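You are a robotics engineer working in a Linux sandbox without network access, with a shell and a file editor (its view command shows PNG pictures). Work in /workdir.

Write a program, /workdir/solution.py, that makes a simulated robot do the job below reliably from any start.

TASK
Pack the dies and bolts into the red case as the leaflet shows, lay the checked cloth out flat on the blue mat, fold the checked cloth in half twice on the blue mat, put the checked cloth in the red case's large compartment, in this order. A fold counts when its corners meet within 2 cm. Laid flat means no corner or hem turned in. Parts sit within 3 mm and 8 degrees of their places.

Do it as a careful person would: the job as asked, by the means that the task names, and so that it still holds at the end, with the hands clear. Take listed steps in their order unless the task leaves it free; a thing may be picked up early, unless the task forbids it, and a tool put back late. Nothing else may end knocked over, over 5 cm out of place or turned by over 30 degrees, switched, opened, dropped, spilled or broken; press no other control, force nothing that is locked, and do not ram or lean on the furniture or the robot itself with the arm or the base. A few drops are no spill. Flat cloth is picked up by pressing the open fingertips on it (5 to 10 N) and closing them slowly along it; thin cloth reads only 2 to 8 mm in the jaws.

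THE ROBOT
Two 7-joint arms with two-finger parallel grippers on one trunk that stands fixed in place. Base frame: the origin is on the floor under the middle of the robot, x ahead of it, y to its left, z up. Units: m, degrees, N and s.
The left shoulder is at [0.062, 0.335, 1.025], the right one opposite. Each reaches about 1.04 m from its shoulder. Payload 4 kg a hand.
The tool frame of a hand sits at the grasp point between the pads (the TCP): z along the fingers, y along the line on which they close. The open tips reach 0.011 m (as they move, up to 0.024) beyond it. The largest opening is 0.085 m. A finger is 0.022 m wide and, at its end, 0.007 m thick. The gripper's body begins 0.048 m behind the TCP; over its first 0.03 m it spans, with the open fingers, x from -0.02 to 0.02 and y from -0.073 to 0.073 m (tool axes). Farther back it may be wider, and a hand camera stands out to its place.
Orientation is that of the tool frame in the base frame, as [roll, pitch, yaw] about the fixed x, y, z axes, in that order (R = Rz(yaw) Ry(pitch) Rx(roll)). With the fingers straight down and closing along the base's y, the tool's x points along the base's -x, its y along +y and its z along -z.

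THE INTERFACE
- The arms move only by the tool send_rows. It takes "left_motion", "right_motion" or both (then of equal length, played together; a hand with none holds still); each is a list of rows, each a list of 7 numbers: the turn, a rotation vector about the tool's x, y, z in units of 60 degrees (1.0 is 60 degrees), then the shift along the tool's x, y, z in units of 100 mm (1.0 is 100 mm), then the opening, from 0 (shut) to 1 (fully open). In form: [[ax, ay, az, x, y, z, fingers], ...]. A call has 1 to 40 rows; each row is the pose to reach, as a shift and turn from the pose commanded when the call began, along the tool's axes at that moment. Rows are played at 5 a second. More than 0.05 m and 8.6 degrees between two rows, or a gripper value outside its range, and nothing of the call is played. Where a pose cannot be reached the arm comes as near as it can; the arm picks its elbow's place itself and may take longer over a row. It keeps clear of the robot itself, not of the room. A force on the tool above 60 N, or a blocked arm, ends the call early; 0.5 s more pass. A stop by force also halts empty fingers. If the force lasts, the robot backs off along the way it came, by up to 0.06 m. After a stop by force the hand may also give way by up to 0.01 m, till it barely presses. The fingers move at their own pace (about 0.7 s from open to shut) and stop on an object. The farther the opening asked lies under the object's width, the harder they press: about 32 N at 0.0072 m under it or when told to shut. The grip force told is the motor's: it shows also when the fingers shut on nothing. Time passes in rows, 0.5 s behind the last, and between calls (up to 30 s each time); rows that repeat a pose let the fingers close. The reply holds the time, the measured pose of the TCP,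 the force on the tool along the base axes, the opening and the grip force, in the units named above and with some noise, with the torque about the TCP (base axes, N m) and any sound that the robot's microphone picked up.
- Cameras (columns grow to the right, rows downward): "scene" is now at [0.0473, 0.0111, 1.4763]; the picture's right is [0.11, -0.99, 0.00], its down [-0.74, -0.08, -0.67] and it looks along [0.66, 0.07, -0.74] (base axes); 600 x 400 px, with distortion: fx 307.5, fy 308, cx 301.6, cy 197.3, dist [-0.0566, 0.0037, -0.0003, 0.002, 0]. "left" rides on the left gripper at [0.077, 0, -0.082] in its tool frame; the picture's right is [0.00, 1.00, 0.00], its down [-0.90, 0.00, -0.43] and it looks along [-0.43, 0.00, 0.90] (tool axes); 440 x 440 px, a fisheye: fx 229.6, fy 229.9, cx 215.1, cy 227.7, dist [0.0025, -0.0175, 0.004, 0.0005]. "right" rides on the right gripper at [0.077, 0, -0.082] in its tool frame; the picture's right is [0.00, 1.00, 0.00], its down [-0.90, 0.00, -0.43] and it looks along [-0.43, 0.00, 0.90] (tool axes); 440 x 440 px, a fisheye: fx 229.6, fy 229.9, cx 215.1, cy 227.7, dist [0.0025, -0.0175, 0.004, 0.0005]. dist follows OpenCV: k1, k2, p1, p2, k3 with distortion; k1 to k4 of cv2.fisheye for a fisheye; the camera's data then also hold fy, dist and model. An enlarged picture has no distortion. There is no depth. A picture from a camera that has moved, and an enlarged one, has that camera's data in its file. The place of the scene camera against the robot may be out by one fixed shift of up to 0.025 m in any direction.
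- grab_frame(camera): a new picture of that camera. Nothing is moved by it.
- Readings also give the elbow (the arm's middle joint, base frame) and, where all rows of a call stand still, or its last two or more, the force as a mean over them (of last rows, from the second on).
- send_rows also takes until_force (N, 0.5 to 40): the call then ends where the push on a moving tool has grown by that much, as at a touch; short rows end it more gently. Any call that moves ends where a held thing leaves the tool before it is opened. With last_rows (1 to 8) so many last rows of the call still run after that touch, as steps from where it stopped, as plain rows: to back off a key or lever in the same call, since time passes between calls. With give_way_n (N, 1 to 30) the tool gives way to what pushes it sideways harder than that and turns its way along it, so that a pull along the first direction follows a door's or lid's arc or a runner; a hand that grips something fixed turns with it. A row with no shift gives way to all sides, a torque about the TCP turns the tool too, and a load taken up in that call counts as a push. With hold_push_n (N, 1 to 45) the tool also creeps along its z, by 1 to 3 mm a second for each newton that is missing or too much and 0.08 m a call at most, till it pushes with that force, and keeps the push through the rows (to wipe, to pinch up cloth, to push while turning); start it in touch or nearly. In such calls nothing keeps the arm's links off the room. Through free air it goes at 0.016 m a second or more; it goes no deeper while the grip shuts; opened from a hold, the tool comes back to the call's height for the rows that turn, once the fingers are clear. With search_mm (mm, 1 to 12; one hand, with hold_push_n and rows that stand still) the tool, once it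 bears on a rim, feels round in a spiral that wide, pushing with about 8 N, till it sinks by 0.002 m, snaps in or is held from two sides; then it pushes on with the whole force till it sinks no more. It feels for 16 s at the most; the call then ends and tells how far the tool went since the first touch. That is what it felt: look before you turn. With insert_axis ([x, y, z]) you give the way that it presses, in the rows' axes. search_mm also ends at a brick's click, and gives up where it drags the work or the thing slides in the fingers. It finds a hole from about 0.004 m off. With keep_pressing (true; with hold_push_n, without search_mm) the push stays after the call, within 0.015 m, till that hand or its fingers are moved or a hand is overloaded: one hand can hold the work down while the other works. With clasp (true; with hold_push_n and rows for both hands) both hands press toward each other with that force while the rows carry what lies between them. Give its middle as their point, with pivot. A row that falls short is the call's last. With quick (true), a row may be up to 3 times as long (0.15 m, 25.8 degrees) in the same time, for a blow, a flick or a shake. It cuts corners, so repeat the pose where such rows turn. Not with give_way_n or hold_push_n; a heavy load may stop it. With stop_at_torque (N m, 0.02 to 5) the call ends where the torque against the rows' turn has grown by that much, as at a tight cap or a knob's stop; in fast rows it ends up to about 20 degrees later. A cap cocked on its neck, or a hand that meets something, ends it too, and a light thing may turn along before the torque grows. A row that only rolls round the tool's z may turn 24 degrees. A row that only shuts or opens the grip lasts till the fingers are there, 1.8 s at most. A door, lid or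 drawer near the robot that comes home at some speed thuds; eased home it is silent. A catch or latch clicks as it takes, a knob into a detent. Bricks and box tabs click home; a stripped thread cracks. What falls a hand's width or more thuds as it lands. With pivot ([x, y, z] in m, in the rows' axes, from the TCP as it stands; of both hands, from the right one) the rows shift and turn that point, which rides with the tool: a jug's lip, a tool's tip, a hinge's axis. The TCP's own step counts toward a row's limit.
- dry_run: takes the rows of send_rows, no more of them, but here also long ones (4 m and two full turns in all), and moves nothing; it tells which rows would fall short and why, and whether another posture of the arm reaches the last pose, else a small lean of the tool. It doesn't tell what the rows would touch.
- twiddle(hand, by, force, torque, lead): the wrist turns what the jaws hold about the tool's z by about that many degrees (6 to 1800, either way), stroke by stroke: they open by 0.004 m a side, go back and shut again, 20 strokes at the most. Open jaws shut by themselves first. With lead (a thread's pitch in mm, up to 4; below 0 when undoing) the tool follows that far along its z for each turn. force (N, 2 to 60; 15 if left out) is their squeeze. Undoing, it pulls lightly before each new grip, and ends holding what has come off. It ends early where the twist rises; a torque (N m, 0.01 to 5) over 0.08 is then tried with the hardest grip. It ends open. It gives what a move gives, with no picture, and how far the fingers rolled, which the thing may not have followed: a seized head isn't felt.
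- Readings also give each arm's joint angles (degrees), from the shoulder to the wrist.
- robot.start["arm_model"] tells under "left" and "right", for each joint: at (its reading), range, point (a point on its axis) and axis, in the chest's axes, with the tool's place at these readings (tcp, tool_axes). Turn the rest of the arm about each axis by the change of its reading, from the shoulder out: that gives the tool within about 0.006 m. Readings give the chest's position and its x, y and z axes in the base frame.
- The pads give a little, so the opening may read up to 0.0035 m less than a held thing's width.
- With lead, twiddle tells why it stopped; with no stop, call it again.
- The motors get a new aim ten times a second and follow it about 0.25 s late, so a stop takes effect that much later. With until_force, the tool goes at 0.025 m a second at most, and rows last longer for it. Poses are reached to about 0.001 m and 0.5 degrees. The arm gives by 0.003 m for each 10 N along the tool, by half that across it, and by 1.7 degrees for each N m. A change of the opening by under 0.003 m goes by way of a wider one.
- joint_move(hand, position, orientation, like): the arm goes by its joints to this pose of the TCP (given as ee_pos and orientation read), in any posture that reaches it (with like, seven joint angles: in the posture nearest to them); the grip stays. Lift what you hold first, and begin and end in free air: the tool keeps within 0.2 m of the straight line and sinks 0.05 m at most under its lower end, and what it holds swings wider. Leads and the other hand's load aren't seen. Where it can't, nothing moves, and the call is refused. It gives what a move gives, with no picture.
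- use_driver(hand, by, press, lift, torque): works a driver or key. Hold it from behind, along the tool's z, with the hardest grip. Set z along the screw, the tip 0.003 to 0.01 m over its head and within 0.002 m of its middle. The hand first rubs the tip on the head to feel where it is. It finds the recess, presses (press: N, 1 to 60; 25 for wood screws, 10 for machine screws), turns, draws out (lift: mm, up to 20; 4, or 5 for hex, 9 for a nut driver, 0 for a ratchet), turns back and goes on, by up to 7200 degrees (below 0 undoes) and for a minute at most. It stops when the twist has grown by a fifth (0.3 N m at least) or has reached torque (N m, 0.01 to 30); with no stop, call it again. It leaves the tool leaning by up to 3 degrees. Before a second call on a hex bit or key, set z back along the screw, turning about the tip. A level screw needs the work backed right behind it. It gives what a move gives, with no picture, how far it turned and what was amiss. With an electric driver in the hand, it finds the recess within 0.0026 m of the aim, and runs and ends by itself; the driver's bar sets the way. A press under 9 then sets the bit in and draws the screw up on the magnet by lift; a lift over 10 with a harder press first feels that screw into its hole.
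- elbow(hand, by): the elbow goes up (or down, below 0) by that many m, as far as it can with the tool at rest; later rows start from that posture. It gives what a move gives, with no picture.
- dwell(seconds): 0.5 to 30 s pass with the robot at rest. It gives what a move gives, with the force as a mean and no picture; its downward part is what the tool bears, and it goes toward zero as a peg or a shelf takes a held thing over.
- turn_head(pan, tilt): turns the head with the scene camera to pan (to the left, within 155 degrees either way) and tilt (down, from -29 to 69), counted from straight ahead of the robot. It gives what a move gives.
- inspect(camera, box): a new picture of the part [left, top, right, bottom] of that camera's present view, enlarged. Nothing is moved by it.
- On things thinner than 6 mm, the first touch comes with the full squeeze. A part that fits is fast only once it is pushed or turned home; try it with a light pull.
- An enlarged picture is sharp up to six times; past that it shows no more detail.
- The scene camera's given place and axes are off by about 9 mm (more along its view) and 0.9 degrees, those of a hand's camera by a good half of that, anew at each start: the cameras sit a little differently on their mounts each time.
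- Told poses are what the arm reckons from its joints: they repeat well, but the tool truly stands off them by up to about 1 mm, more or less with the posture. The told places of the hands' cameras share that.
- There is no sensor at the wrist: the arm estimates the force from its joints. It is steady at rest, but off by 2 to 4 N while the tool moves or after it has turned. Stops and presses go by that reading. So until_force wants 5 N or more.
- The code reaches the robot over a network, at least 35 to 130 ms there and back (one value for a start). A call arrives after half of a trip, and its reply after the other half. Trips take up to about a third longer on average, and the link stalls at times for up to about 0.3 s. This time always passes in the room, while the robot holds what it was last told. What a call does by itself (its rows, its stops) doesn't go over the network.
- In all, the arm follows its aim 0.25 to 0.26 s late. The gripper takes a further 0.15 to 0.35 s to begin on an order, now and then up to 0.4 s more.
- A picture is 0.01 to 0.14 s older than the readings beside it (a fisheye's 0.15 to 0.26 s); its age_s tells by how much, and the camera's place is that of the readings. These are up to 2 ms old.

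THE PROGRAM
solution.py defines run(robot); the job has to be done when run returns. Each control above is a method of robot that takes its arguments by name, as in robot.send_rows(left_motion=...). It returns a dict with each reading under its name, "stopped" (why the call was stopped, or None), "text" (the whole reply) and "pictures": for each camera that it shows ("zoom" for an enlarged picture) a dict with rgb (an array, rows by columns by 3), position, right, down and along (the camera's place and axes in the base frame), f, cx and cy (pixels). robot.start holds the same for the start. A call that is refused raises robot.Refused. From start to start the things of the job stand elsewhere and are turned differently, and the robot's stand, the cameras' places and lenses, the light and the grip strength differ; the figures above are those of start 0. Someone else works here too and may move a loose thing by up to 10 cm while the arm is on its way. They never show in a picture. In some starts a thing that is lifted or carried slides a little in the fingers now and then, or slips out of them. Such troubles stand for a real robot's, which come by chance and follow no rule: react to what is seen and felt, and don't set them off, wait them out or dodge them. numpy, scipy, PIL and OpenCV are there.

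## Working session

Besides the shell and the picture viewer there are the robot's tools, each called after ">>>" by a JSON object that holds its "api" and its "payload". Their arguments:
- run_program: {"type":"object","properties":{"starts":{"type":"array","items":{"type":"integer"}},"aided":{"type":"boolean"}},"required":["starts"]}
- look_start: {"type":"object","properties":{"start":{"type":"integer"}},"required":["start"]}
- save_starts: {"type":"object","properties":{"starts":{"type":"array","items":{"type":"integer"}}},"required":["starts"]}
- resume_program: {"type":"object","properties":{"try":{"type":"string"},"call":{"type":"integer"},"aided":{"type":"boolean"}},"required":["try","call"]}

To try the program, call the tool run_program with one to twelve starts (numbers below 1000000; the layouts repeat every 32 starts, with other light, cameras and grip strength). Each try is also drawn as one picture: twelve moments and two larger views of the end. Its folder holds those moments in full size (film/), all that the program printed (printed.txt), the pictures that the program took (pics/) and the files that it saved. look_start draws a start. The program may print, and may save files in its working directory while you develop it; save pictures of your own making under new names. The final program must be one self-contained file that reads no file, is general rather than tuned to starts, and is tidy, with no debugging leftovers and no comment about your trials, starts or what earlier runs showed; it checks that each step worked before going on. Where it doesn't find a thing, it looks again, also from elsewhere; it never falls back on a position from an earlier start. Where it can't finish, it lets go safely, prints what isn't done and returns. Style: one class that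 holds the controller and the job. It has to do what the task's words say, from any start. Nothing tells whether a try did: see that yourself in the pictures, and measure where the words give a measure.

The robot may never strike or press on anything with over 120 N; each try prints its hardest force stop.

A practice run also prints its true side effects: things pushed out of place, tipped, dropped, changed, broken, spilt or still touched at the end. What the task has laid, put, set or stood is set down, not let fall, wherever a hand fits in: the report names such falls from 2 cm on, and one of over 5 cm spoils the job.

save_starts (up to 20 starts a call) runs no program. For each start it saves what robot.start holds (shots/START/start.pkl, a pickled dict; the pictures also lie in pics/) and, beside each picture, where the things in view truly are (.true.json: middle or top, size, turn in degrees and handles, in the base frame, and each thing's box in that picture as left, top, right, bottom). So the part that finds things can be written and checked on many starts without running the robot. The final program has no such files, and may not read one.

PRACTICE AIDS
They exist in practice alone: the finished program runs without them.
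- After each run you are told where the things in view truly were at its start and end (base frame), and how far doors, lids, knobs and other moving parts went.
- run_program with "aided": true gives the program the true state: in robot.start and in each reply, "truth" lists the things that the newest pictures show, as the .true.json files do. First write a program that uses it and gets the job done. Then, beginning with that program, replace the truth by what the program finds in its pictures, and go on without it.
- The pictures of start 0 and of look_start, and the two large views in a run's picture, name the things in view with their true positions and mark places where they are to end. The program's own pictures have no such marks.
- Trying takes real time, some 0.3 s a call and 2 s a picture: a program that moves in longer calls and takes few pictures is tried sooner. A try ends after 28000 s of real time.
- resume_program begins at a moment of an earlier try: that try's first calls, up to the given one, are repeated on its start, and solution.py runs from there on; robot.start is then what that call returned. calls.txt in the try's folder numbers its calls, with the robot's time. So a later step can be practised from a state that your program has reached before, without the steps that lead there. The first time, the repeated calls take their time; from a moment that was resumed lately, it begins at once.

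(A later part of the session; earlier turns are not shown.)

View /workdir/view/a.png

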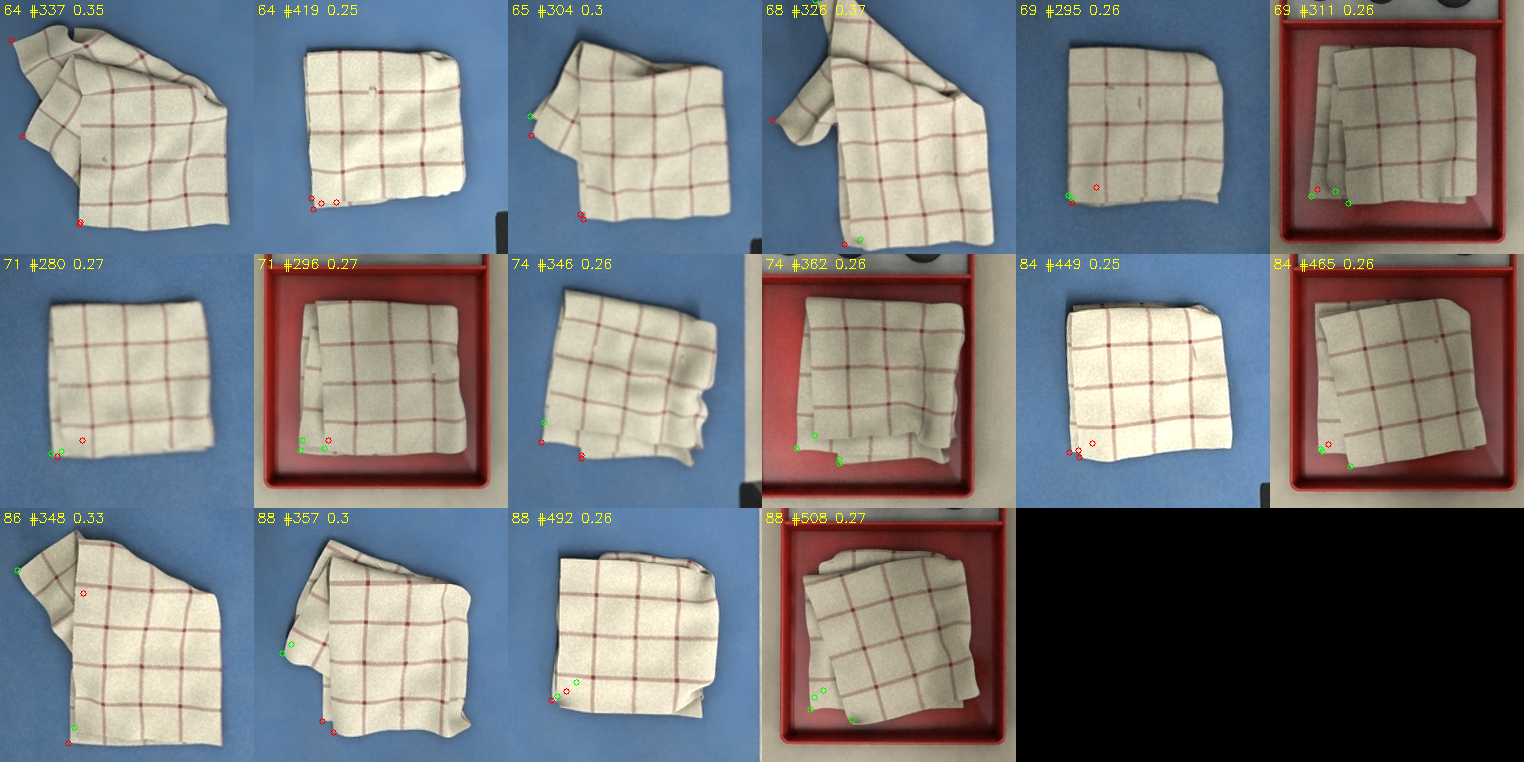

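```bash
cd /workdir/runs && ls 031_start64/film | head -20 | tr '\n' ' '; python3 - <<'E'
import glob,re
for d in sorted(glob.glob('/workdir/runs/031*')):
    L=open(d+'/log.txt').read().splitlines(); T=[]
    for i,l in enumerate(L):
        if '] FOLD' in l:
            c=[x for x in L[i:i+14] if 'CARRY' in x]
            if c: T.append(int(c[0].split()[1][:-1]))
    print(d[-2:],[(t,f.split('/')[-1]) for f in glob.glob(d+'/film/*') for t in T if (m:=re.search(r'(\d+)s',f.split('/')[-1])) and 0<=int(m[1])-t<12])
E
grep -a -A12 "^\[332 " 031_start64/log.txt | cut -c1-330 | sed 's/  */ /g' | head -12
```

```text
00_0s.png 01_42s.png 02_93s.png 03_138s.png 04_197s.png 05_276s.png 06_445s.png 07_616s.png 08_809s.png 09_952s.png 10_1114s.png 11_1241s.png 64 []
65 []
67 []
68 []
69 []
71 []
74 []
80 []
84 []
86 [(919, '09_926s.png')]
88 []
94 []
[332 762s 1704r] send_rows {'left_motion': 2, 'right_motion': 2} l[-0.0223 -0.002 0.0358 -3.6041 12.1 -0.3 0. ] F[0.5, 0.5, 1.9] w0.0017 g32.8 e[-0.31 0.13 0.52] j[25, 57, -2, 68, 9, 44, -28] r[-0.1357 0.0055 0.0358 -3.3221 42. -0.2 0. ] F[-1.9, 0.0, -0.6] w0.0017 g33.1 e[-0.4 -0.14 0.53] j[48, 54,
[332 762s 1704r] CARRY [[357, 12, 0], [360, 12, 0]] [[-3, 48, 0], [0, 48, 0]]
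[333 765s 1721r] send_rows {'left_motion': 11, 'right_motion': 11} l[-0.0223 0.1232 0.1853 -0.2041 12.1 0. 0. ] F[-0.3, 0.3, 1.4] w0.0017 g33.5 e[-0.37 0.21 0.6 ] j[13, 41, -3, 70, 6, 57, -18] r[-0.1369 0.1231 0.1821 0.2779 47.9 0.3 0. ] F[0.1, -1.2, 1.0] w0.0017 g32.7 e[-0.44 -0.13 0.56] j[54, 5
[333 765s 1721r] CARRY [[360, 12, 0], [360, 0, 0], [360, 12, 0], [360, 0, -12], [360, 12, 0]] [[0, 48, 0], [0, 36, 0], [0, 48, 0], [0, 36, 0], [0, 48, -12]]
[334 770s 1752r] send_rows {'left_motion': 16, 'right_motion': 16} l[-0.0214 -0.1064 0.032 -0.0041 11.8 0.1 0. ] F[0.5, 0.8, 1.1] w0.0017 g32.8 e[-0.32 0.06 0.46] j[35, 65, 2, 49, 6, 57, -37] r[ -0.1368 -0.1013 0.0339 -0.1221 48.3 -12.1 0. ] F[-1.5, 0.0, 1.2] w0.0017 g33.1 e[-0.41 -0.13 0.53] j[
[335 772s 1760r] send_rows {'left_motion': 8, 'right_motion': 8} l[-0.0217 -0.1323 0.0712 0.0959 11.8 0.1 0.0147] F[0.0, 0.4, 0.2] w0.0143 g0.1 e[-0.33 0.05 0.46] j[37, 65, 2, 41, 6, 64, -38] r[ -0.1367 -0.128 0.074 -0.0221 48.3 -12.3 0.0147] F[-1.6, 0.3, 0.3] w0.0143 g0.0 e[-0.42 -0.16 0.57] j[48, 
[336 776s 1764r] send_rows {'left_motion': 14, 'right_motion': 14} l[-0.0598 -0.0083 0.266 6.3959 11.1 -0.1 0.085 ] F[0.1, -0.3, 1.7] w0.0851 g0.1 e[-0.39 0.14 0.6 ] j[30, 41, 2, 54, 5, 75, -36] r[-0.3108 -0.5165 0.2001 -0.0221 -0.2 0. 0.085 ] F[-2.1, 0.3, 0.9] w0.0851 g0.1 e[-0.58 -0.57 0.66] j[-69, 27,
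[337 776s 1765r] inspect {'camera': 'left', 'box': [103, 56, 328, 284]}
[337 776s 1765r] CLOTH 0.0241 [[0.028, 0.066, 0.003], [-0.131, 0.006, 0.003], [-0.132, 0.007, 0.003], [-0.055, 0.056, 0.003]] (0.35, 0.77)
[337 776s 1765r] flaw [0.0272 0.0282] 4 0.0282
[338 778s 1766r] send_rows {'left_motion': 5, 'right_motion': 5} l[-0.0596 -0.0084 0.265 6.3959 11.1 -0.1 0.085 ] F[0.3, 0.0, 2.2] w0.0851 g0.1 e[-0.39 0.14 0.6 ] j[30, 41, 2, 54, 5, 75, -36] r[-0.3107 -0.5175 0.2 -0.0221 -0.3 0. 0.085 ] F[-2.0, 0.1, 0.5] w0.0851 g0.1 e[-0.58 -0.57 0.66] j[-69, 27, -6
[339 778s 1767r] inspect {'camera': 'left', 'box': [103, 56, 328, 284]}
```

View /workdir/runs/031_start86/film/09_926s.png

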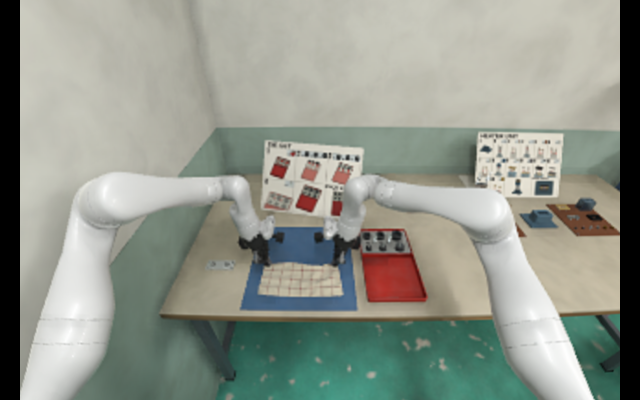

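```bash
cd /workdir && ls -tr exp | tr '\n' ' '; for f in $(ls -tr exp | grep -E "^(e1[1-9]|e2|f)" | tail -9); do echo "## $f"; grep -v "^def run\|except Exc\|^class" exp/$f | cut -c1-210 | head -14; done; cd tools; for r in 019 020 021 022 023 024 025 026 027; do python3 cs.py $r | cut -c1-330; done
```

```text
e1.py base.py e2.py e3.py e4.py e6.py e5.py e7.py e8.py e9.py e10.py e11.py eb.py e12.py f1.py e13.py fingers.txt p1.py dev.py w1.py ## e2.py
    s=Base(robot)
    t0=time.time()
    T=robot.start['truth']
    s.jmove('right',[0.45,-0.4,1.0],hand_axes(0,25))
    s.jmove('left',[0.5,0.2,1.0],hand_axes(0,0)); s.info('left')
    k=0
    for t in T:
        if 'die' in t['name'] and 'case' not in t['name'] and t['centre'][1]<0.27:
            c=np.array(t['centre']); R=hand_axes(*s.lean('left',c+UP*.08)); c[2]=0.742+0.027
            s.move('left',(c+UP*.08,R,.7),(c,R),(c,R,0,4),(c+UP*.06,R))
            d=np.array([0.58+0.06*k,-0.2,0.772]);k+=1
            R=hand_axes(s.lean('left',d)[0],s.lean('left',c+UP*.08)[1]); d=np.array([0.525,-0.13+0.0*k,0.77])
            s.move('left',(d+UP*.06,R),(d,R),(d,R,.7,3),(d+UP*.1,R)); s.info('left')
    print('real',time.time()-t0)
## e11.py
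    s=E.resume(robot,'015'); s.SPREADS=4
    try:
        try: c=s.spread_cloth()
        except RuntimeError: c=s.look_at_cloth()
        s.fold(s.creases_of(c),np.array([-.06,0]),(0,180),.03); c=s.look_at_cloth()
        s.fold(s.creases_of(c)[1:],np.array([-.06,-.05]),(-90,),.04); c=s.look_at_cloth()
## e12.py
FROM='015_start11'
def go(s):
    c=s.see(); K=s.four_corners(c)  # FL NL NR FR
    L,R=K[0]+(-.023,-.027),K[3]+(-.023,.027)
    P={'left':s.mid(L,0,15,.03),'right':s.mid(R,0,20,.03)}
    s.pinch(P,(L+R)/2); sp=s.span()
    two=lambda x,z,sp:{'left':s.at((x,sp/2,z),0,15),'right':s.at((x,-sp/2,z),0,22)}
    s.thru(two(0,.2,sp),two(-.1,.28,sp),step=.035); s.draw_taut(90); sp=s.span()-.006; s.note('SPAN',sp)
    s.thru(*[two(q[0],q[2],sp) for q in s.trailing(np.array([.115,0]),0,.235,.06)],step=.03)
    s.let_go(HANDS); c=s.see(); K=s.four_corners(c)
    s.rub({'left':s.mid(K[1]+(.025,-.03),0,15,0),'right':s.mid(K[2]+(.025,.03),0,15,0)},{'left':(-.03,.003),'right':(-.03,-.003)})
    c=s.see(); K=s.four_corners(c)
    s.rub({'left':s.mid(K[0]+(-.025,-.015),0,15,0),'right':s.mid(K[3]+(-.025,.015),0,22,0)},{'left':(.02,.012),'right':(.02,-.012)})
    c=s.see()
## f1.py
def fold1(s,c,gap=.03,roll=0,sg=1,end=-.02):
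    cr=[k for k in s.creases_of(c) if abs(k[0,1]-k[1,1])>.15][0]; L,R=sorted(cr,key=lambda p:-p[1]); b=bearing(L-R)
    P={'left':s.at((*L,MAT_TOP),b-180,12,0,gap),'right':s.at((*R,MAT_TOP),b,12,0,gap)}
    s.pinch(P); sp=s.span()-.002; m=(L+R)/2
    two=lambda x,z,r:{'left':s.at((x,sp/2,z),-90,8,r),'right':s.at((x,-sp/2,z),90,8,-r)}
    s.thru(two(m[0],.16,10),step=.025); s.hang()
    s.thru(*[two(q[0],q[2]+.002,r) for q,r in zip(s.trailing(np.array([end,0]),90-90*sg,.12,.03),(0,0,0,roll,roll))],step=.025); s.hang()
    P={h:changed(s.pose(h),gap=.014) for h in HANDS}
    s.move({h:[changed(p,(.005*sg,0,0))]*3+[changed(p,(.03*sg,0,.002)),changed(p,(.03*sg,0,.04))] for h,p in P.items()},.012)
    return s.see()
def fold2(s,c,gap=.034,back=.014,inset=.005,mp=12,mi=.009):
    K=s.four_corners(c); a,b=(K[1]+K[2])/2,(K[0]+K[3])/2; u=unit(b-a); hd=bearing(u)
    line=a+np.linspace(-.2,1.2,500)[:,None]*(b-a); a,b=line[on_map(c.depth,line)>.0005][[0,-1]]
    if back: s.rub({'right':s.at((*(a+u*.008),MAT_TOP+.002),hd,40,0,gap)},{'right':u*back},n=4,step=.005); s.see()
## e13.py
FROM='020_start11'
def go(s):
    c=tent3(s,s.see())
## fingers.txt
    def find_fingers(self, hand, picture):
        """The pixel at which the fingertips' middle shows in a picture just taken."""
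        pose, gap = self.pose(hand), self.width(hand)
        axes, half = tool_axes(pose), FINGER_WIDTH / 2
        pad = np.array([(half, 0, 0), (half, 0, -PAD[1]), (half, PAD[0], -PAD[1]), (half, PAD[0], 0),
                        (half, 0, 0), (-half, 0, 0), (-half, 0, -PAD[1])]) + (0, gap / 2, 0)
        tips = pose[:3] + axes[:, 2] * tip_reach(gap)
        for reach, blur in ((0.009, 2.5), (0.002, 1.2)):
            contour = along_lines(*(tips + pad * (1, side, 1) @ axes.T for side in (-1, 1)))
            tips = tips + self.match([picture], [contour], tips, twists(np.eye(3) * reach), blur)[0]
        self.note("FINGERS", (tips - pose[:3]) @ axes - UP * tip_reach(gap))
        return self.project(picture, tips)

019_start11 |#2 0.99 f10 w2.0/2.0 |#11 0.49 f151 w2.0 |#21 0.26 f239 [21 277s 124r
020_start11 |#2 0.99 f10 w2.0/2.0 |#10 0.51 f138 w34.0 |#15 0.5 f138 w4.8/0.0 |#24 0.27 f199 [24 295s 179r
021_start11 |#2 0.51 f138 w5.6 OOR#10 OOR#11 |#12 0.25 f183 w4.4 |#17 0.25 f201 w7.2 [25 322s 206r
022_start11 |#2 0.51 f138 w10.4 w44.0 w8.0 w44.4 w2.0 w54.4 w3.6 w55.2 |#36 0.47 f145 [36 343s 224r
023_start11 |#2 0.51 f138 w8.4 w9.6 s110 |#12 0.28 f195 w6.8 [20 315s 299r
024_start11 |#2 0.99 f9 w2.0/2.0 OOR#6 OOR#7 |#10 0.37 f188 ValueError: zero-size array to reduction operation minimum which has no identity [10 251s 80r
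025_start11 |#2 0.99 f10 w2.0/2.0 (#10 10 (left hand): the arm was blocked (upper arm on something ) |#14 0.5 f155 OOR#22 OOR#23 |#24 0.3 f159 [24 288s 157r
026_start11 |#2 0.5 f155 w51.2 (#5 1 (left hand): the held thing left the tool; the commanded p) |#7 0.49 f162 OOR#16 |#17 0.49 f161 [17 300s 60r
027_start11 |#2 0.51 f138 w2.4 w6.4/2.4 s113 |#15 0.26 f201 [15 294s 162r
```

```bash
cd /workdir && wc -l src/*.py exp/*.py tools/*.py | tail -60 && cat src/00_head.py src/05_helpers.py
```

```text
    39 src/90_run.py
   103 exp/base.py
    50 exp/dev.py
    24 exp/e1.py
    28 exp/e10.py
     8 exp/e11.py
    14 exp/e12.py
     3 exp/e13.py
    36 exp/e2.py
    35 exp/e3.py
    26 exp/e4.py
    18 exp/e5.py
    15 exp/e6.py
    20 exp/e7.py
    19 exp/e8.py
    15 exp/e9.py
    22 exp/eb.py
    96 exp/f1.py
    14 exp/p1.py
    13 exp/w1.py
     5 tools/build.py
    73 tools/case_ba.py
    14 tools/cf.py
    20 tools/cm.py
    15 tools/common.py
  1917 tools/core.py
    24 tools/cs.py
    19 tools/cv.py
     4 tools/ed.py
    17 tools/elb.py
    55 tools/fake.py
    27 tools/ld.py
    15 tools/mont.py
    21 tools/ov.py
    36 tools/ps.py
    16 tools/t1.py
     6 tools/t10.py
    10 tools/t11.py
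    18 tools/t12.py
    12 tools/t13.py
    25 tools/t14.py
    21 tools/t15.py
    25 tools/t16.py
    19 tools/t17.py
     7 tools/t18.py
     8 tools/t19.py
    20 tools/t2.py
    12 tools/t20.py
     9 tools/t3.py
     4 tools/t4.py
    24 tools/t5.py
    22 tools/t6.py
    10 tools/t7.py
    13 tools/t8.py
    23 tools/t9.py
    10 tools/tab.py
    11 tools/tab2.py
    22 tools/tab3.py
    11 tools/v.py
  5096 total
"""Packs the die set into the red case, then spreads, folds and stows the checked cloth.

Places are given in the table frame: its origin lies on the table top under the middle of
the blue mat, x points away from the robot, y to the left and z up.  A hand's pose is the
vector (x, y, z, heading, pitch, roll, gap): the camera's side of the hand faces the
heading, the fingers lean toward it by the pitch, and the gap is the opening asked for.
"""

import contextlib
import itertools
import re
from collections import namedtuple

import cv2
import numpy as np
from scipy import ndimage
from scipy.optimize import least_squares
from scipy.spatial.transform import Rotation

HANDS = ("left", "right")
X, Y, Z, HEADING, PITCH, ROLL, GAP = range(7)
UP = np.array([0.0, 0.0, 1.0])
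OPEN = 0.085
WRIST_BACK = 0.312
EASY_REACH = 0.68
FINGER_WIDTH = 0.022
PAD = (0.007, 0.0375)
USUAL_TABLE_HEIGHT = 0.74
MAT_HALF = np.array([0.183, 0.178])
MAT_TOP = 0.002
MAT_COLOUR = np.array([73, 101, 130])

# Balls that cover a hand, in its tool frame: x, y, y per unit of gap, z, z per unit of the
# fingertips' reach, radius.  The first FINGER_BALLS of them are the fingers' ends.
HAND_BALLS = np.array(
    [(x, side * 0.004, side * 0.5, z, 1, 0.005) for side in (-1, 1)
     for x in (-0.007, 0, 0.007) for z in (-0.004, -0.013)]
    + [(x, side * 0.007, side * 0.5, z, 1, 0.008) for side in (-1, 1)
       for x in (-0.005, 0.005) for z in (-0.024, -0.035)]
    + [ball for side in (-1, 1) for ball in (
        (0, side * 0.014, side * 0.5, -0.050, 1, 0.016),
        (0, side * 0.030, side * 0.35, -0.056, 0.5, 0.020),
        (0, side * 0.042, side * 0.15, -0.072, 0, 0.020),
        (0.055, side * 0.028, 0, -0.155, 0, 0.026))]
    + [(0, 0, 0, -0.075, 0, 0.032), (0, 0, 0, -0.11, 0, 0.043), (0, 0, 0, -0.16, 0, 0.047),
       (0, 0, 0, -0.21, 0, 0.047), (0, 0, 0, -0.26, 0, 0.05), (0.079, 0, 0, -0.093, 0, 0.028)])
FINGER_BALLS = 20
ARM_RADII = np.concatenate([HAND_BALLS[:, -1], np.full(11, 0.06)])
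ELBOW_BALL = -6

# A turned part as it stands: its drums (radius, from height, to height), its bore (radius,
# height of the floor) and further circles that show on it (radius, height).
Shape = namedtuple("Shape", "name radius height drums bore rims")
# A part as seen: the middle of its lower end, its axis, and how well the pictures bore it out.
Sighting = namedtuple("Sighting", "shape base axis support")
# A part's place, from the case's middle, with the radius and the height of the hole's mouth.
Seat = namedtuple("Seat", "shape place radius height")

# The die set as the leaflet shows it, and in its order.
DIE_SIZES = (("small", 0.010, 0.022, 0.0628), ("medium", 0.0125, 0.024, 0.0107),
             ("large", 0.016, 0.027, -0.0517))
BOLT = Shape("bolt", 0.0065, 0.043, ((0.0038, 0, 0.035), (0.0065, 0.035, 0.0424)), (0, 0),
             ((0.0059, 0.043), (0.0033, 0.043)))
SEATS = (
    [Seat(Shape(f"{size} socket die", r + 0.005, h, ((r + 0.005, 0, h),), (r, 0.0065),
                ((r, h - 0.0005), (0.00425, 0.0065))), (0.1195, y), r + 0.006, 0.014)
     for size, r, h, y in DIE_SIZES]
    + [Seat(Shape(f"{size} spigot die", r + 0.002, h, ((r + 0.002, 0, 0.007), (r, 0.007, h - 0.0034)),
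                  (0, 0), ((r - 0.002, h), (0.00425, h))), (0.0604, y), r + 0.003, 0.014)
       for size, r, h, y in DIE_SIZES]
    + [Seat(BOLT, (0.0905, y), 0.0046, 0.023) for y in (-0.019, 0.038)])
SHAPES = list(dict.fromkeys(seat.shape for seat in SEATS))
CASE_HALF = np.array([0.155, 0.093])
CASE_HEIGHT = 0.024
CASE_FLOOR = 0.004
BUSH_RADIUS = 0.0075
DIVIDER = 0.026
COMPARTMENT = np.array([-0.063, 0.0])
# Where the hands look for loose things: on the mat, and on the table's free side.
SEARCH_SPOTS = np.array([(-0.05, 0.3), (-0.05, 0.09), (0.07, 0.27), (-0.04, -0.1), (0.07, 0.0)])

CLOTH_SIDE = 0.265
CLOTH_PLACE = np.array([-0.015, 0.0])
CLOTH_ROOM = np.array([0.155, 0.168])
FOLDED_PLACE = np.array([-0.068, 0.0])
PINCH_GAP = 0.03
SCOOP_GAP = 0.052
# Fingers on cloth always lean a little: their edges take it along, where flat ends would slide.
LEANS = (-24, -18, -12, *range(12, 66, 6))
MAP_STEP = 0.001
MAP_HALF = MAT_HALF - 0.004

# A tip of the cloth's outline: where it is, the heading into the cloth, the angle between
# its sides, and whether it is one of the cloth's own corners.
Tip = namedtuple("Tip", "point inward angle corner")
# The cloth as seen on the mat: maps of how deep a spot lies within it and of its red
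# lines, its outline (anticlockwise), its area and its tips.
Cloth = namedtuple("Cloth", "depth lines outline area tips")

def direction(degrees):
    """Level unit vectors (x, y) for headings."""
    angle = np.radians(degrees)
    return np.stack([np.cos(angle), np.sin(angle)], axis=-1)


def bearing(vector):
    """Headings of level vectors."""
    vector = np.asarray(vector)
    return np.degrees(np.arctan2(vector[..., 1], vector[..., 0]))


def wrap(degrees, period=360.0):
    """Angles brought within half a period of zero."""
    return (degrees + period / 2) % period - period / 2


def length(vector):
    return np.linalg.norm(vector, axis=-1)


def unit(vector):
    return vector / np.maximum(length(vector), 1e-12)[..., None]


def turned(points, degrees):
    """Level points turned about the origin."""
    cos, sin = direction(degrees)
    return np.asarray(points) @ np.array([[cos, sin], [-sin, cos]])


def at_height(points, z):
    """Level points given a height."""
    points = np.asarray(points, float)
    return np.stack(np.broadcast_arrays(points[..., 0], points[..., 1], z), axis=-1)


def combinations(*values):
    """Every combination of the given values, one to a row."""
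    return np.array(list(itertools.product(*values)), float)


def tool_axes(pose):
    """The tool's axes (columns) of a pose, or of rows of poses."""
    angles = np.stack([180 + pose[..., ROLL], -pose[..., PITCH], pose[..., HEADING]], axis=-1)
    return Rotation.from_euler("xyz", angles, degrees=True).as_matrix()


def poses_from(places, rotations, gap):
    """Rows of poses from TCP places and the tool's rotations."""
    roll, pitch, heading = rotations.as_euler("xyz", degrees=True).T
    return np.column_stack([places, heading, -pitch, wrap(roll - 180), np.full(len(places), gap)])


def changed(pose, by=(0, 0, 0), z=None, gap=None):
    """A copy of a pose (or rows of poses): shifted, at another height or with another gap."""
    pose = np.array(pose, float)
    pose[..., :3] += by
    if z is not None:
        pose[..., Z] = z
    if gap is not None:
        pose[..., GAP] = gap
    return pose


def tip_reach(gap):
    """How far the fingertips stand beyond the TCP: they swing on links as they open."""
    return np.sqrt(0.0572 ** 2 - (gap / 2 - 0.006) ** 2) - 0.0332


def tips_middle(pose):
    return pose[:3] + tool_axes(pose)[:, 2] * tip_reach(pose[GAP])


def sample(image, pixels):
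    """Image values at fractional pixels (column, row); NaN outside the image."""
    flat = np.nan_to_num(pixels.reshape(-1, 2), nan=-9).astype(np.float32)
    rows = np.pad(flat, ((0, -len(flat) % 1024), (0, 0))).reshape(-1, 1024, 2)
    values = cv2.remap(image, rows, None, cv2.INTER_LINEAR, borderValue=(np.nan,) * 4)
    depth = image.shape[2:]
    return values.reshape(-1, *depth)[:len(flat)].reshape(pixels.shape[:-1] + depth)


def blueness(rgb):
    return (rgb[..., 2] - rgb[..., 0]) / (rgb[..., 2] + rgb[..., 0] + 12)


def redness(rgb):
    return (rgb[..., 0] - rgb[..., 1]) / (rgb[..., 0] + rgb[..., 1] + 12)


def is_mat(rgb):
    return (blueness(rgb) > 0.16) & (rgb[..., 2] > 1.1 * rgb[..., 1])


def is_steel(rgb):
    return np.abs(blueness(rgb) - 0.05) < 0.09


def disc(radius):
    return cv2.getStructuringElement(cv2.MORPH_ELLIPSE, (2 * radius + 1, 2 * radius + 1))


def largest_patch(mask):
    """The largest connected part of a mask."""
    labels, count = ndimage.label(mask)
    return labels == 1 + np.argmax(np.bincount(labels.ravel())[1:]) if count else mask > 0


def level_grid(centre, half, step):
    """Level points that cover a rectangle: x grows along the rows' index, y along the columns'."""
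    spans = [np.arange(-h, h + step / 2, step) for h in np.broadcast_to(half, 2)]
    return np.stack(np.meshgrid(*spans, indexing="ij"), axis=-1) + np.asarray(centre)[:2]


def on_map(image, points):
    """The values of a map of the mat at level points; zero off the mat."""
    return np.nan_to_num(sample(image, ((points + MAP_HALF) / MAP_STEP)[..., ::-1]))


def touching(points, headings, pitches, rolls, gap):
    """Rows of poses with the fingertips' middle over the points, their lowest edge at that height."""
    poses = np.column_stack(np.broadcast_arrays(0, 0, 0, headings, pitches, rolls, gap)).astype(float)
    axes = tool_axes(poses)
    poses[:, :3] = points - axes[:, :, 2] * tip_reach(gap)
    poses[:, Z] += np.abs(axes[:, 2, :2]) @ (0.01, gap / 2 + 0.007)
    return poses


def fingertips(pose):
    """The point under the fingertips' middle, at the height of their lowest edge."""
    return pose[:3] - touching(np.zeros(3), *pose[HEADING:])[0, :3]
```

```bash
cd /workdir && cat src/10_arm.py
```

```text
class DieSetJob:
    """The controller of the two arms, and the job that they do."""

    LEAN = 54

    def __init__(self, robot):
        self.robot = robot
        self.readings = dict(robot.start)
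        self.arm_model = robot.start["arm_model"]
        self.gap = dict.fromkeys(HANDS, OPEN)
        # The table frame (x, y, z, heading) in the base frame, as each arm and the head see it.
        self.frame = {name: np.array([0, 0, USUAL_TABLE_HEIGHT, 0]) for name in (*HANDS, "scene")}
        # How each camera truly sits on its mount: a shift and a turn in the camera's own axes.
        self.mount = {name: np.zeros(6) for name in self.frame}
        self.white_balance = dict.fromkeys(self.frame, 1.0)
        # The told place and axes of each hand's camera in its tool frame.
        self.lens = {}
        self.first_pictures = {name: self.prepare(robot.start["pictures"][name], name)
                               for name in self.frame}
        self.table_ends = [-np.inf, np.inf]
        self.near_hand, self.far_hand = HANDS
        self.rest = {}
        self.resting_arm = {}
        self.case = None
        self.loose = []
        self.mirages = []
        self.lost_at = SEARCH_SPOTS[0]
        self.setbacks = 0
        self.packer = None
        self.packed = []
        self.fixtures = np.zeros((0, 2))
        self.heap = np.zeros((0, 2))
        self.lifted_by = []
        self.chance = np.random.default_rng(0)

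    # ------------------------------------------------------------------ readings

    def call(self, control, **arguments):
        reply = getattr(self.robot, control)(**arguments)
        self.readings.update(reply)
        return reply

    def to_table(self, name, point, axes):
        """A base-frame point and axes, as told for an arm or camera, in the table frame."""
        turn = Rotation.from_euler("z", -self.frame[name][3], degrees=True).as_matrix()
        return turn @ (np.asarray(point) - self.frame[name][:3]), turn @ axes

    def joints(self, hand):
        return np.array(self.readings[hand + "_joint angles"], float)

    def width(self, hand):
        return self.readings[hand + "_gripper_width"]

    def shoulder(self, hand):
        point = np.add(self.readings["chest position"], self.arm_model[hand]["point"][1])
        return self.to_table(hand, point, np.eye(3))[0]

    def outward(self, hand, points):
        """The heading from the hand's shoulder to points."""
        return bearing(np.asarray(points)[..., :2] - self.shoulder(hand)[:2])

    def handedness(self, hand):
        """+1 where the arm's first and last joints count to the left, else -1."""
        return np.sign(self.arm_model[hand]["axis"][0][2])

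    def pose(self, hand):
        """The hand's measured pose; its heading counts on as the wrist is wound."""
        place = self.to_table(hand, self.readings[hand + "_ee_pos"], np.eye(3))[0]
        roll, pitch, yaw = self.readings[hand + "_orientation"]
        wound = self.outward(hand, place) + 0.5 * self.handedness(hand) * self.joints(hand)[6]
        heading = wound + wrap(yaw - self.frame[hand][3] - wound)
        return np.array([*place, heading, -pitch, wrap(roll - 180), self.gap[hand]])

    def nearest_hand(self, point):
        return min(HANDS, key=lambda hand: length(self.shoulder(hand)[:2] - point[:2]))

    def other(self, hand):
        return HANDS[1 - HANDS.index(hand)]

    # ------------------------------------------------------------------ the arms' model

    def chain(self, hand, joints):
        """For rows of joint angles: the joints' points and axes, the TCP and the tool's axes."""
        model = self.arm_model[hand]
        shift, turn = self.to_table(hand, self.readings["chest position"], np.eye(3))
        turn = np.tile(turn, (len(joints), 1, 1))
        points, axes = [], []
        for point, axis, angles in zip(np.array(model["point"]), unit(np.array(model["axis"])),
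                                       np.radians(joints - model["at"]).T):
            points.append(turn @ point + shift)
            axes.append(turn @ axis)
            turn = turn @ Rotation.from_rotvec(angles[:, None] * axis).as_matrix()
            shift = points[-1] - turn @ point
        return (np.stack(points, 1), np.stack(axes, 1), turn @ model["tcp"] + shift,
                turn @ np.transpose(model["tool_axes"]))

    def follow(self, hand, joints, poses, rounds, swivels=True):
        """Joint angles that reach the poses by the least change, as the arm itself picks them.

        Also tells which of them get there, with some play left in every joint."""
        goal_axes = tool_axes(poses)
        for _ in range(rounds):
            points, axes, tcp, tool = self.chain(hand, joints)
            twist = Rotation.from_matrix(goal_axes @ tool.transpose(0, 2, 1)).as_rotvec()
            error = np.concatenate([poses[..., :3] - tcp, 0.3 * twist], axis=1)
            effect = np.concatenate([np.cross(axes, tcp[:, None] - points), 0.3 * axes], axis=2)
            effect[:, 2] *= swivels
            square = effect.transpose(0, 2, 1) @ effect + 2e-5 * np.eye(6)
            step = np.degrees(effect @ np.linalg.solve(square, error[..., None]))[..., 0]
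            joints = joints + step / np.maximum(1, np.abs(step).max(1, keepdims=True) / 20)
        low, high = np.transpose(self.arm_model[hand]["range"])
        play = np.minimum(joints - low, high - joints).min(1)
        return joints, (length(error) < 0.002) & (play > 6) & (joints[:, 3] > 15)

    def postures(self, hand, poses, swivel=0.0):
        """Elbow-up joint angles for rows of poses, and which poses are within reach."""
        out = self.outward(hand, poses[:, :3] - 0.3 * tool_axes(poses)[:, :, 2])
        sign = self.handedness(hand)
        seeds = np.stack(np.broadcast_arrays(
            sign * (out + self.frame[hand][3]) + 0.6 * swivel, 35.0, swivel, 80.0, -0.6 * swivel,
            60.0, sign * wrap(poses[:, HEADING] - out)), axis=1)
        return self.follow(hand, seeds, poses, 14, swivels=False)

    def hand_balls(self, poses):
        """The middles of the balls that cover a hand, for rows of poses."""
        x, y, y_by_gap, z, z_by_reach, _ = HAND_BALLS.T
        gap = poses[:, GAP, None]
        local = np.stack(np.broadcast_arrays(x, y + y_by_gap * gap,
                                             z + z_by_reach * tip_reach(gap)), axis=-1)
        return poses[:, None, :3] + local @ tool_axes(poses).transpose(0, 2, 1)

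    def arm_balls(self, hand, joints, poses):
        """The middles of the balls that cover the hand, the upper arm and the forearm."""
        points = self.chain(hand, joints)[0]
        upper_arm = np.linspace(points[:, 1], points[:, 3], 5, endpoint=False, axis=1)
        forearm = np.linspace(points[:, 3], points[:, 5], 6, axis=1)
        return np.concatenate([self.hand_balls(poses), upper_arm, forearm], axis=1)

    def room_clearance(self, balls):
        """Room left to walls at the table's ends, to the table, and to the leaflet's stand."""
        x, y, z = np.moveaxis(balls, -1, 0)
        sides = np.minimum(y - self.table_ends[0], self.table_ends[1] - y)
        behind = MAT_HALF[0] + 0.04 + 0.45 * z - x
        return np.minimum((np.minimum(sides, behind) - ARM_RADII).min(-1),
                          (z - ARM_RADII + 0.012)[..., FINGER_BALLS:].min(-1))

    def arms_clearance(self, balls, others):
        """Room left between two arms, each given by the middles of its balls."""
        radii = ARM_RADII[FINGER_BALLS:]
        gaps = length(balls[..., FINGER_BALLS:, None, :] - others[..., None, FINGER_BALLS:, :])
        return (gaps - radii[:, None] - radii).min((-1, -2))

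    def usable(self, hand, poses, margin=0.012):
        """Which of the poses the hand can take with a well-bent arm, clear of the room and of
        the other arm's resting place."""
        joints, reached = self.postures(hand, poses)
        balls = self.arm_balls(hand, joints, poses)
        apart = self.arms_clearance(balls, self.resting_arm[self.other(hand)]) > 0.02
        bent = (joints[:, 3] > 30) & (joints[:, 5] > 12) & (joints[:, 5] < 104)
        unwound = (np.abs(joints[:, 4]) < 100) & (np.abs(joints[:, 6]) < 158)
        return reached & bent & unwound & apart & (self.room_clearance(balls) > margin)

    def sweep(self, hand, joints, path):
        """From each of several postures: the arm's balls along a path, and the least room left."""
        swept, least = [], np.full(len(joints), np.inf)
        for pose in path:
            poses = np.tile(pose, (len(joints), 1))
            joints, reached = self.follow(hand, joints, poses, 3)
            swept.append(self.arm_balls(hand, joints, poses))
            elbow = np.abs(swept[-1][:, ELBOW_BALL, Y, None] - self.table_ends).min(1)
            room = np.minimum(self.room_clearance(swept[-1]), elbow - ARM_RADII[ELBOW_BALL] - 0.02)
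            least = np.minimum(least, np.where(reached, room, -0.1))
        return np.array(swept), least

    def rehearse(self, ways):
        """The postures in which the arms best set out on their ways, and the room they then keep.

        An elbow drifts as its hand moves, so it may have to be swivelled beforehand."""
        paths, swivels = self.paths(ways, 0.045), np.arange(-45.0, 46, 15)
        starts, swept, merits = [], [], []
        for hand in HANDS:
            now = self.pose(hand)
            postures, reached = self.postures(hand, np.tile(now, (len(swivels), 1)), swivels)
            starts.append(np.vstack([self.joints(hand), postures[reached & (hand in ways)]]))
            effort = np.abs(starts[-1] - starts[-1][0]).max(1)
            balls, room = self.sweep(hand, starts[-1], paths.get(hand, [now]))
            swept.append(balls)
            merits.append(np.minimum(room, 0.004) - 2e-5 * effort - 0.002 * (effort > 0))
        apart = self.arms_clearance(swept[0][:, :, None], swept[1][:, None]).min(0)
        merit = merits[0][:, None] + merits[1] + np.minimum(apart, 0.004)
        best = np.unravel_index(np.argmax(merit), merit.shape)
        return merit[best], {hand: joints[index] for hand, joints, index in zip(HANDS, starts, best) if index}

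    # ------------------------------------------------------------------ moving

    def unwound(self, hand, pose, before):
        """The pose with its heading counted the way that the wrist can get there."""
        pose = np.array(pose, float)
        small_turn = abs(wrap(pose[HEADING] - before[HEADING])) < 20
        middle = before[HEADING] if small_turn else self.outward(hand, pose)
        pose[HEADING] = middle + wrap(pose[HEADING] - middle)
        return pose

    def paths(self, ways, step):
        """Cuts each hand's way (a list of poses) into rows, the hands keeping in step."""
        paths = {hand: [self.pose(hand)] for hand in ways}
        for goals in zip(*ways.values()):
            goals = {hand: self.unwound(hand, goal, paths[hand][-1])
                     for hand, goal in zip(ways, goals)}
            moves = np.abs([goal - paths[hand][-1] for hand, goal in goals.items()])
            turns = np.hypot(moves[:, HEADING] + moves[:, ROLL], moves[:, PITCH])
            count = int(np.ceil(max(length(moves[:, :3]).max() / step, turns.max() / 8, 1) - 1e-6))
            for hand, goal in goals.items():
                rows = np.linspace(paths[hand][-1], goal, count + 1)[1:]
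                paths[hand].extend(changed(rows, gap=goal[GAP]))
        return {hand: np.array(path[1:]) for hand, path in paths.items()}

    def move(self, ways, step=0.045, **options):
        """Moves hands straight from pose to pose; returns why they stopped early, or None."""
        while any(map(len, ways.values())):
            paths, motions = self.paths(ways, step), {}
            for hand, path in paths.items():
                now, rows = self.pose(hand), path[:40]
                axes = tool_axes(now)
                turns = Rotation.from_matrix(axes.T @ tool_axes(rows)).as_rotvec(degrees=True)
                motions[hand + "_motion"] = np.column_stack([
                    turns / 60, (rows[:, :3] - now[:3]) @ axes / 0.1,
                    np.clip(rows[:, GAP] / OPEN, 0, 1)]).tolist()
                self.gap[hand] = rows[-1, GAP]
            reply = self.call("send_rows", **motions, **options)
            emptied = re.search(r"row (\d+) \((\w+).*left the tool", reply["stopped"] or "")
            short = re.search(r"row (\d+):.*?short by ([\d.]+) m", reply["text"])
            # Whoever carries a thing checks the grip afterwards, and a corner cut on the way does
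            # no harm: such moves are seen through.
            if emptied:
                self.lost_at = self.pose(emptied[2])[:2]
            elif reply["stopped"]:
                return reply["stopped"]
            elif short and (float(short[2]) > 0.015 or int(short[1]) == len(path)):
                return short[0]
            done = int(emptied[1]) - 1 if emptied else int(short[1]) if short else 40
            ways = {hand: path[done:] for hand, path in paths.items()}
        return None

    def swing_to(self, hand, pose, joints):
        """Takes the arm to a pose by its joints, ending in the given posture."""
        frame = self.frame[hand]
        position = at_height(turned(pose[:2], frame[3]), pose[Z]) + frame[:3]
        orientation = wrap(np.array([180 + pose[ROLL], -pose[PITCH], pose[HEADING] + frame[3]]))
        self.call("joint_move", hand=hand, position=position.tolist(),
                  orientation=orientation.tolist(), like=joints.tolist())

    def swivel(self, hand, angle):
        """Swings the elbow round; near the table in small steps, which keep the hand in its place."""
        pose, now = self.pose(hand), self.joints(hand)[2]
        count = int(abs(angle - now) / (20 if pose[Z] < 0.12 else 50)) + 1
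        for step in np.linspace(now, angle, count + 1)[1:]:
            with contextlib.suppress(self.robot.Refused):
                self.swing_to(hand, pose, self.postures(hand, pose[None], step)[0][0])

    def go(self, *alternatives, step=0.045):
        """Moves hands along the first of some alternative ways that leaves room, or else the best."""
        rehearsed = []
        for ways in alternatives:
            rehearsed.append((*self.rehearse(ways), ways))
            if rehearsed[-1][0] > 0.011:
                break
        _, postures, ways = max(rehearsed, key=lambda result: result[0])
        for hand, joints in postures.items():
            self.swivel(hand, joints[2])
        if stopped := self.move(ways, step):
            raise RuntimeError(f"an arm is held up ({stopped})")

    def travel(self, goals, height=0.11):
        """Takes hands to their goals above the things on the table: together, in turn, or by way
        of their resting places."""
        def way(hand, manner):
            now, goal = self.pose(hand), goals[hand]
            up, over = (changed(pose, z=max(pose[Z], height)) for pose in (now, goal))
            between = {"straight": [], "first": [over], "last": [up], "round": [self.rest[hand]]}
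            return [up, *between[manner], over, goal, goal, goal]

        manners = [("straight",) * 2, ("first", "last"), ("last", "first"), ("round",) * 2]
        self.go(*({hand: way(hand, manner) for hand, manner in zip(goals, both)}
                  for both in manners[:len(goals) ** 2]))
```

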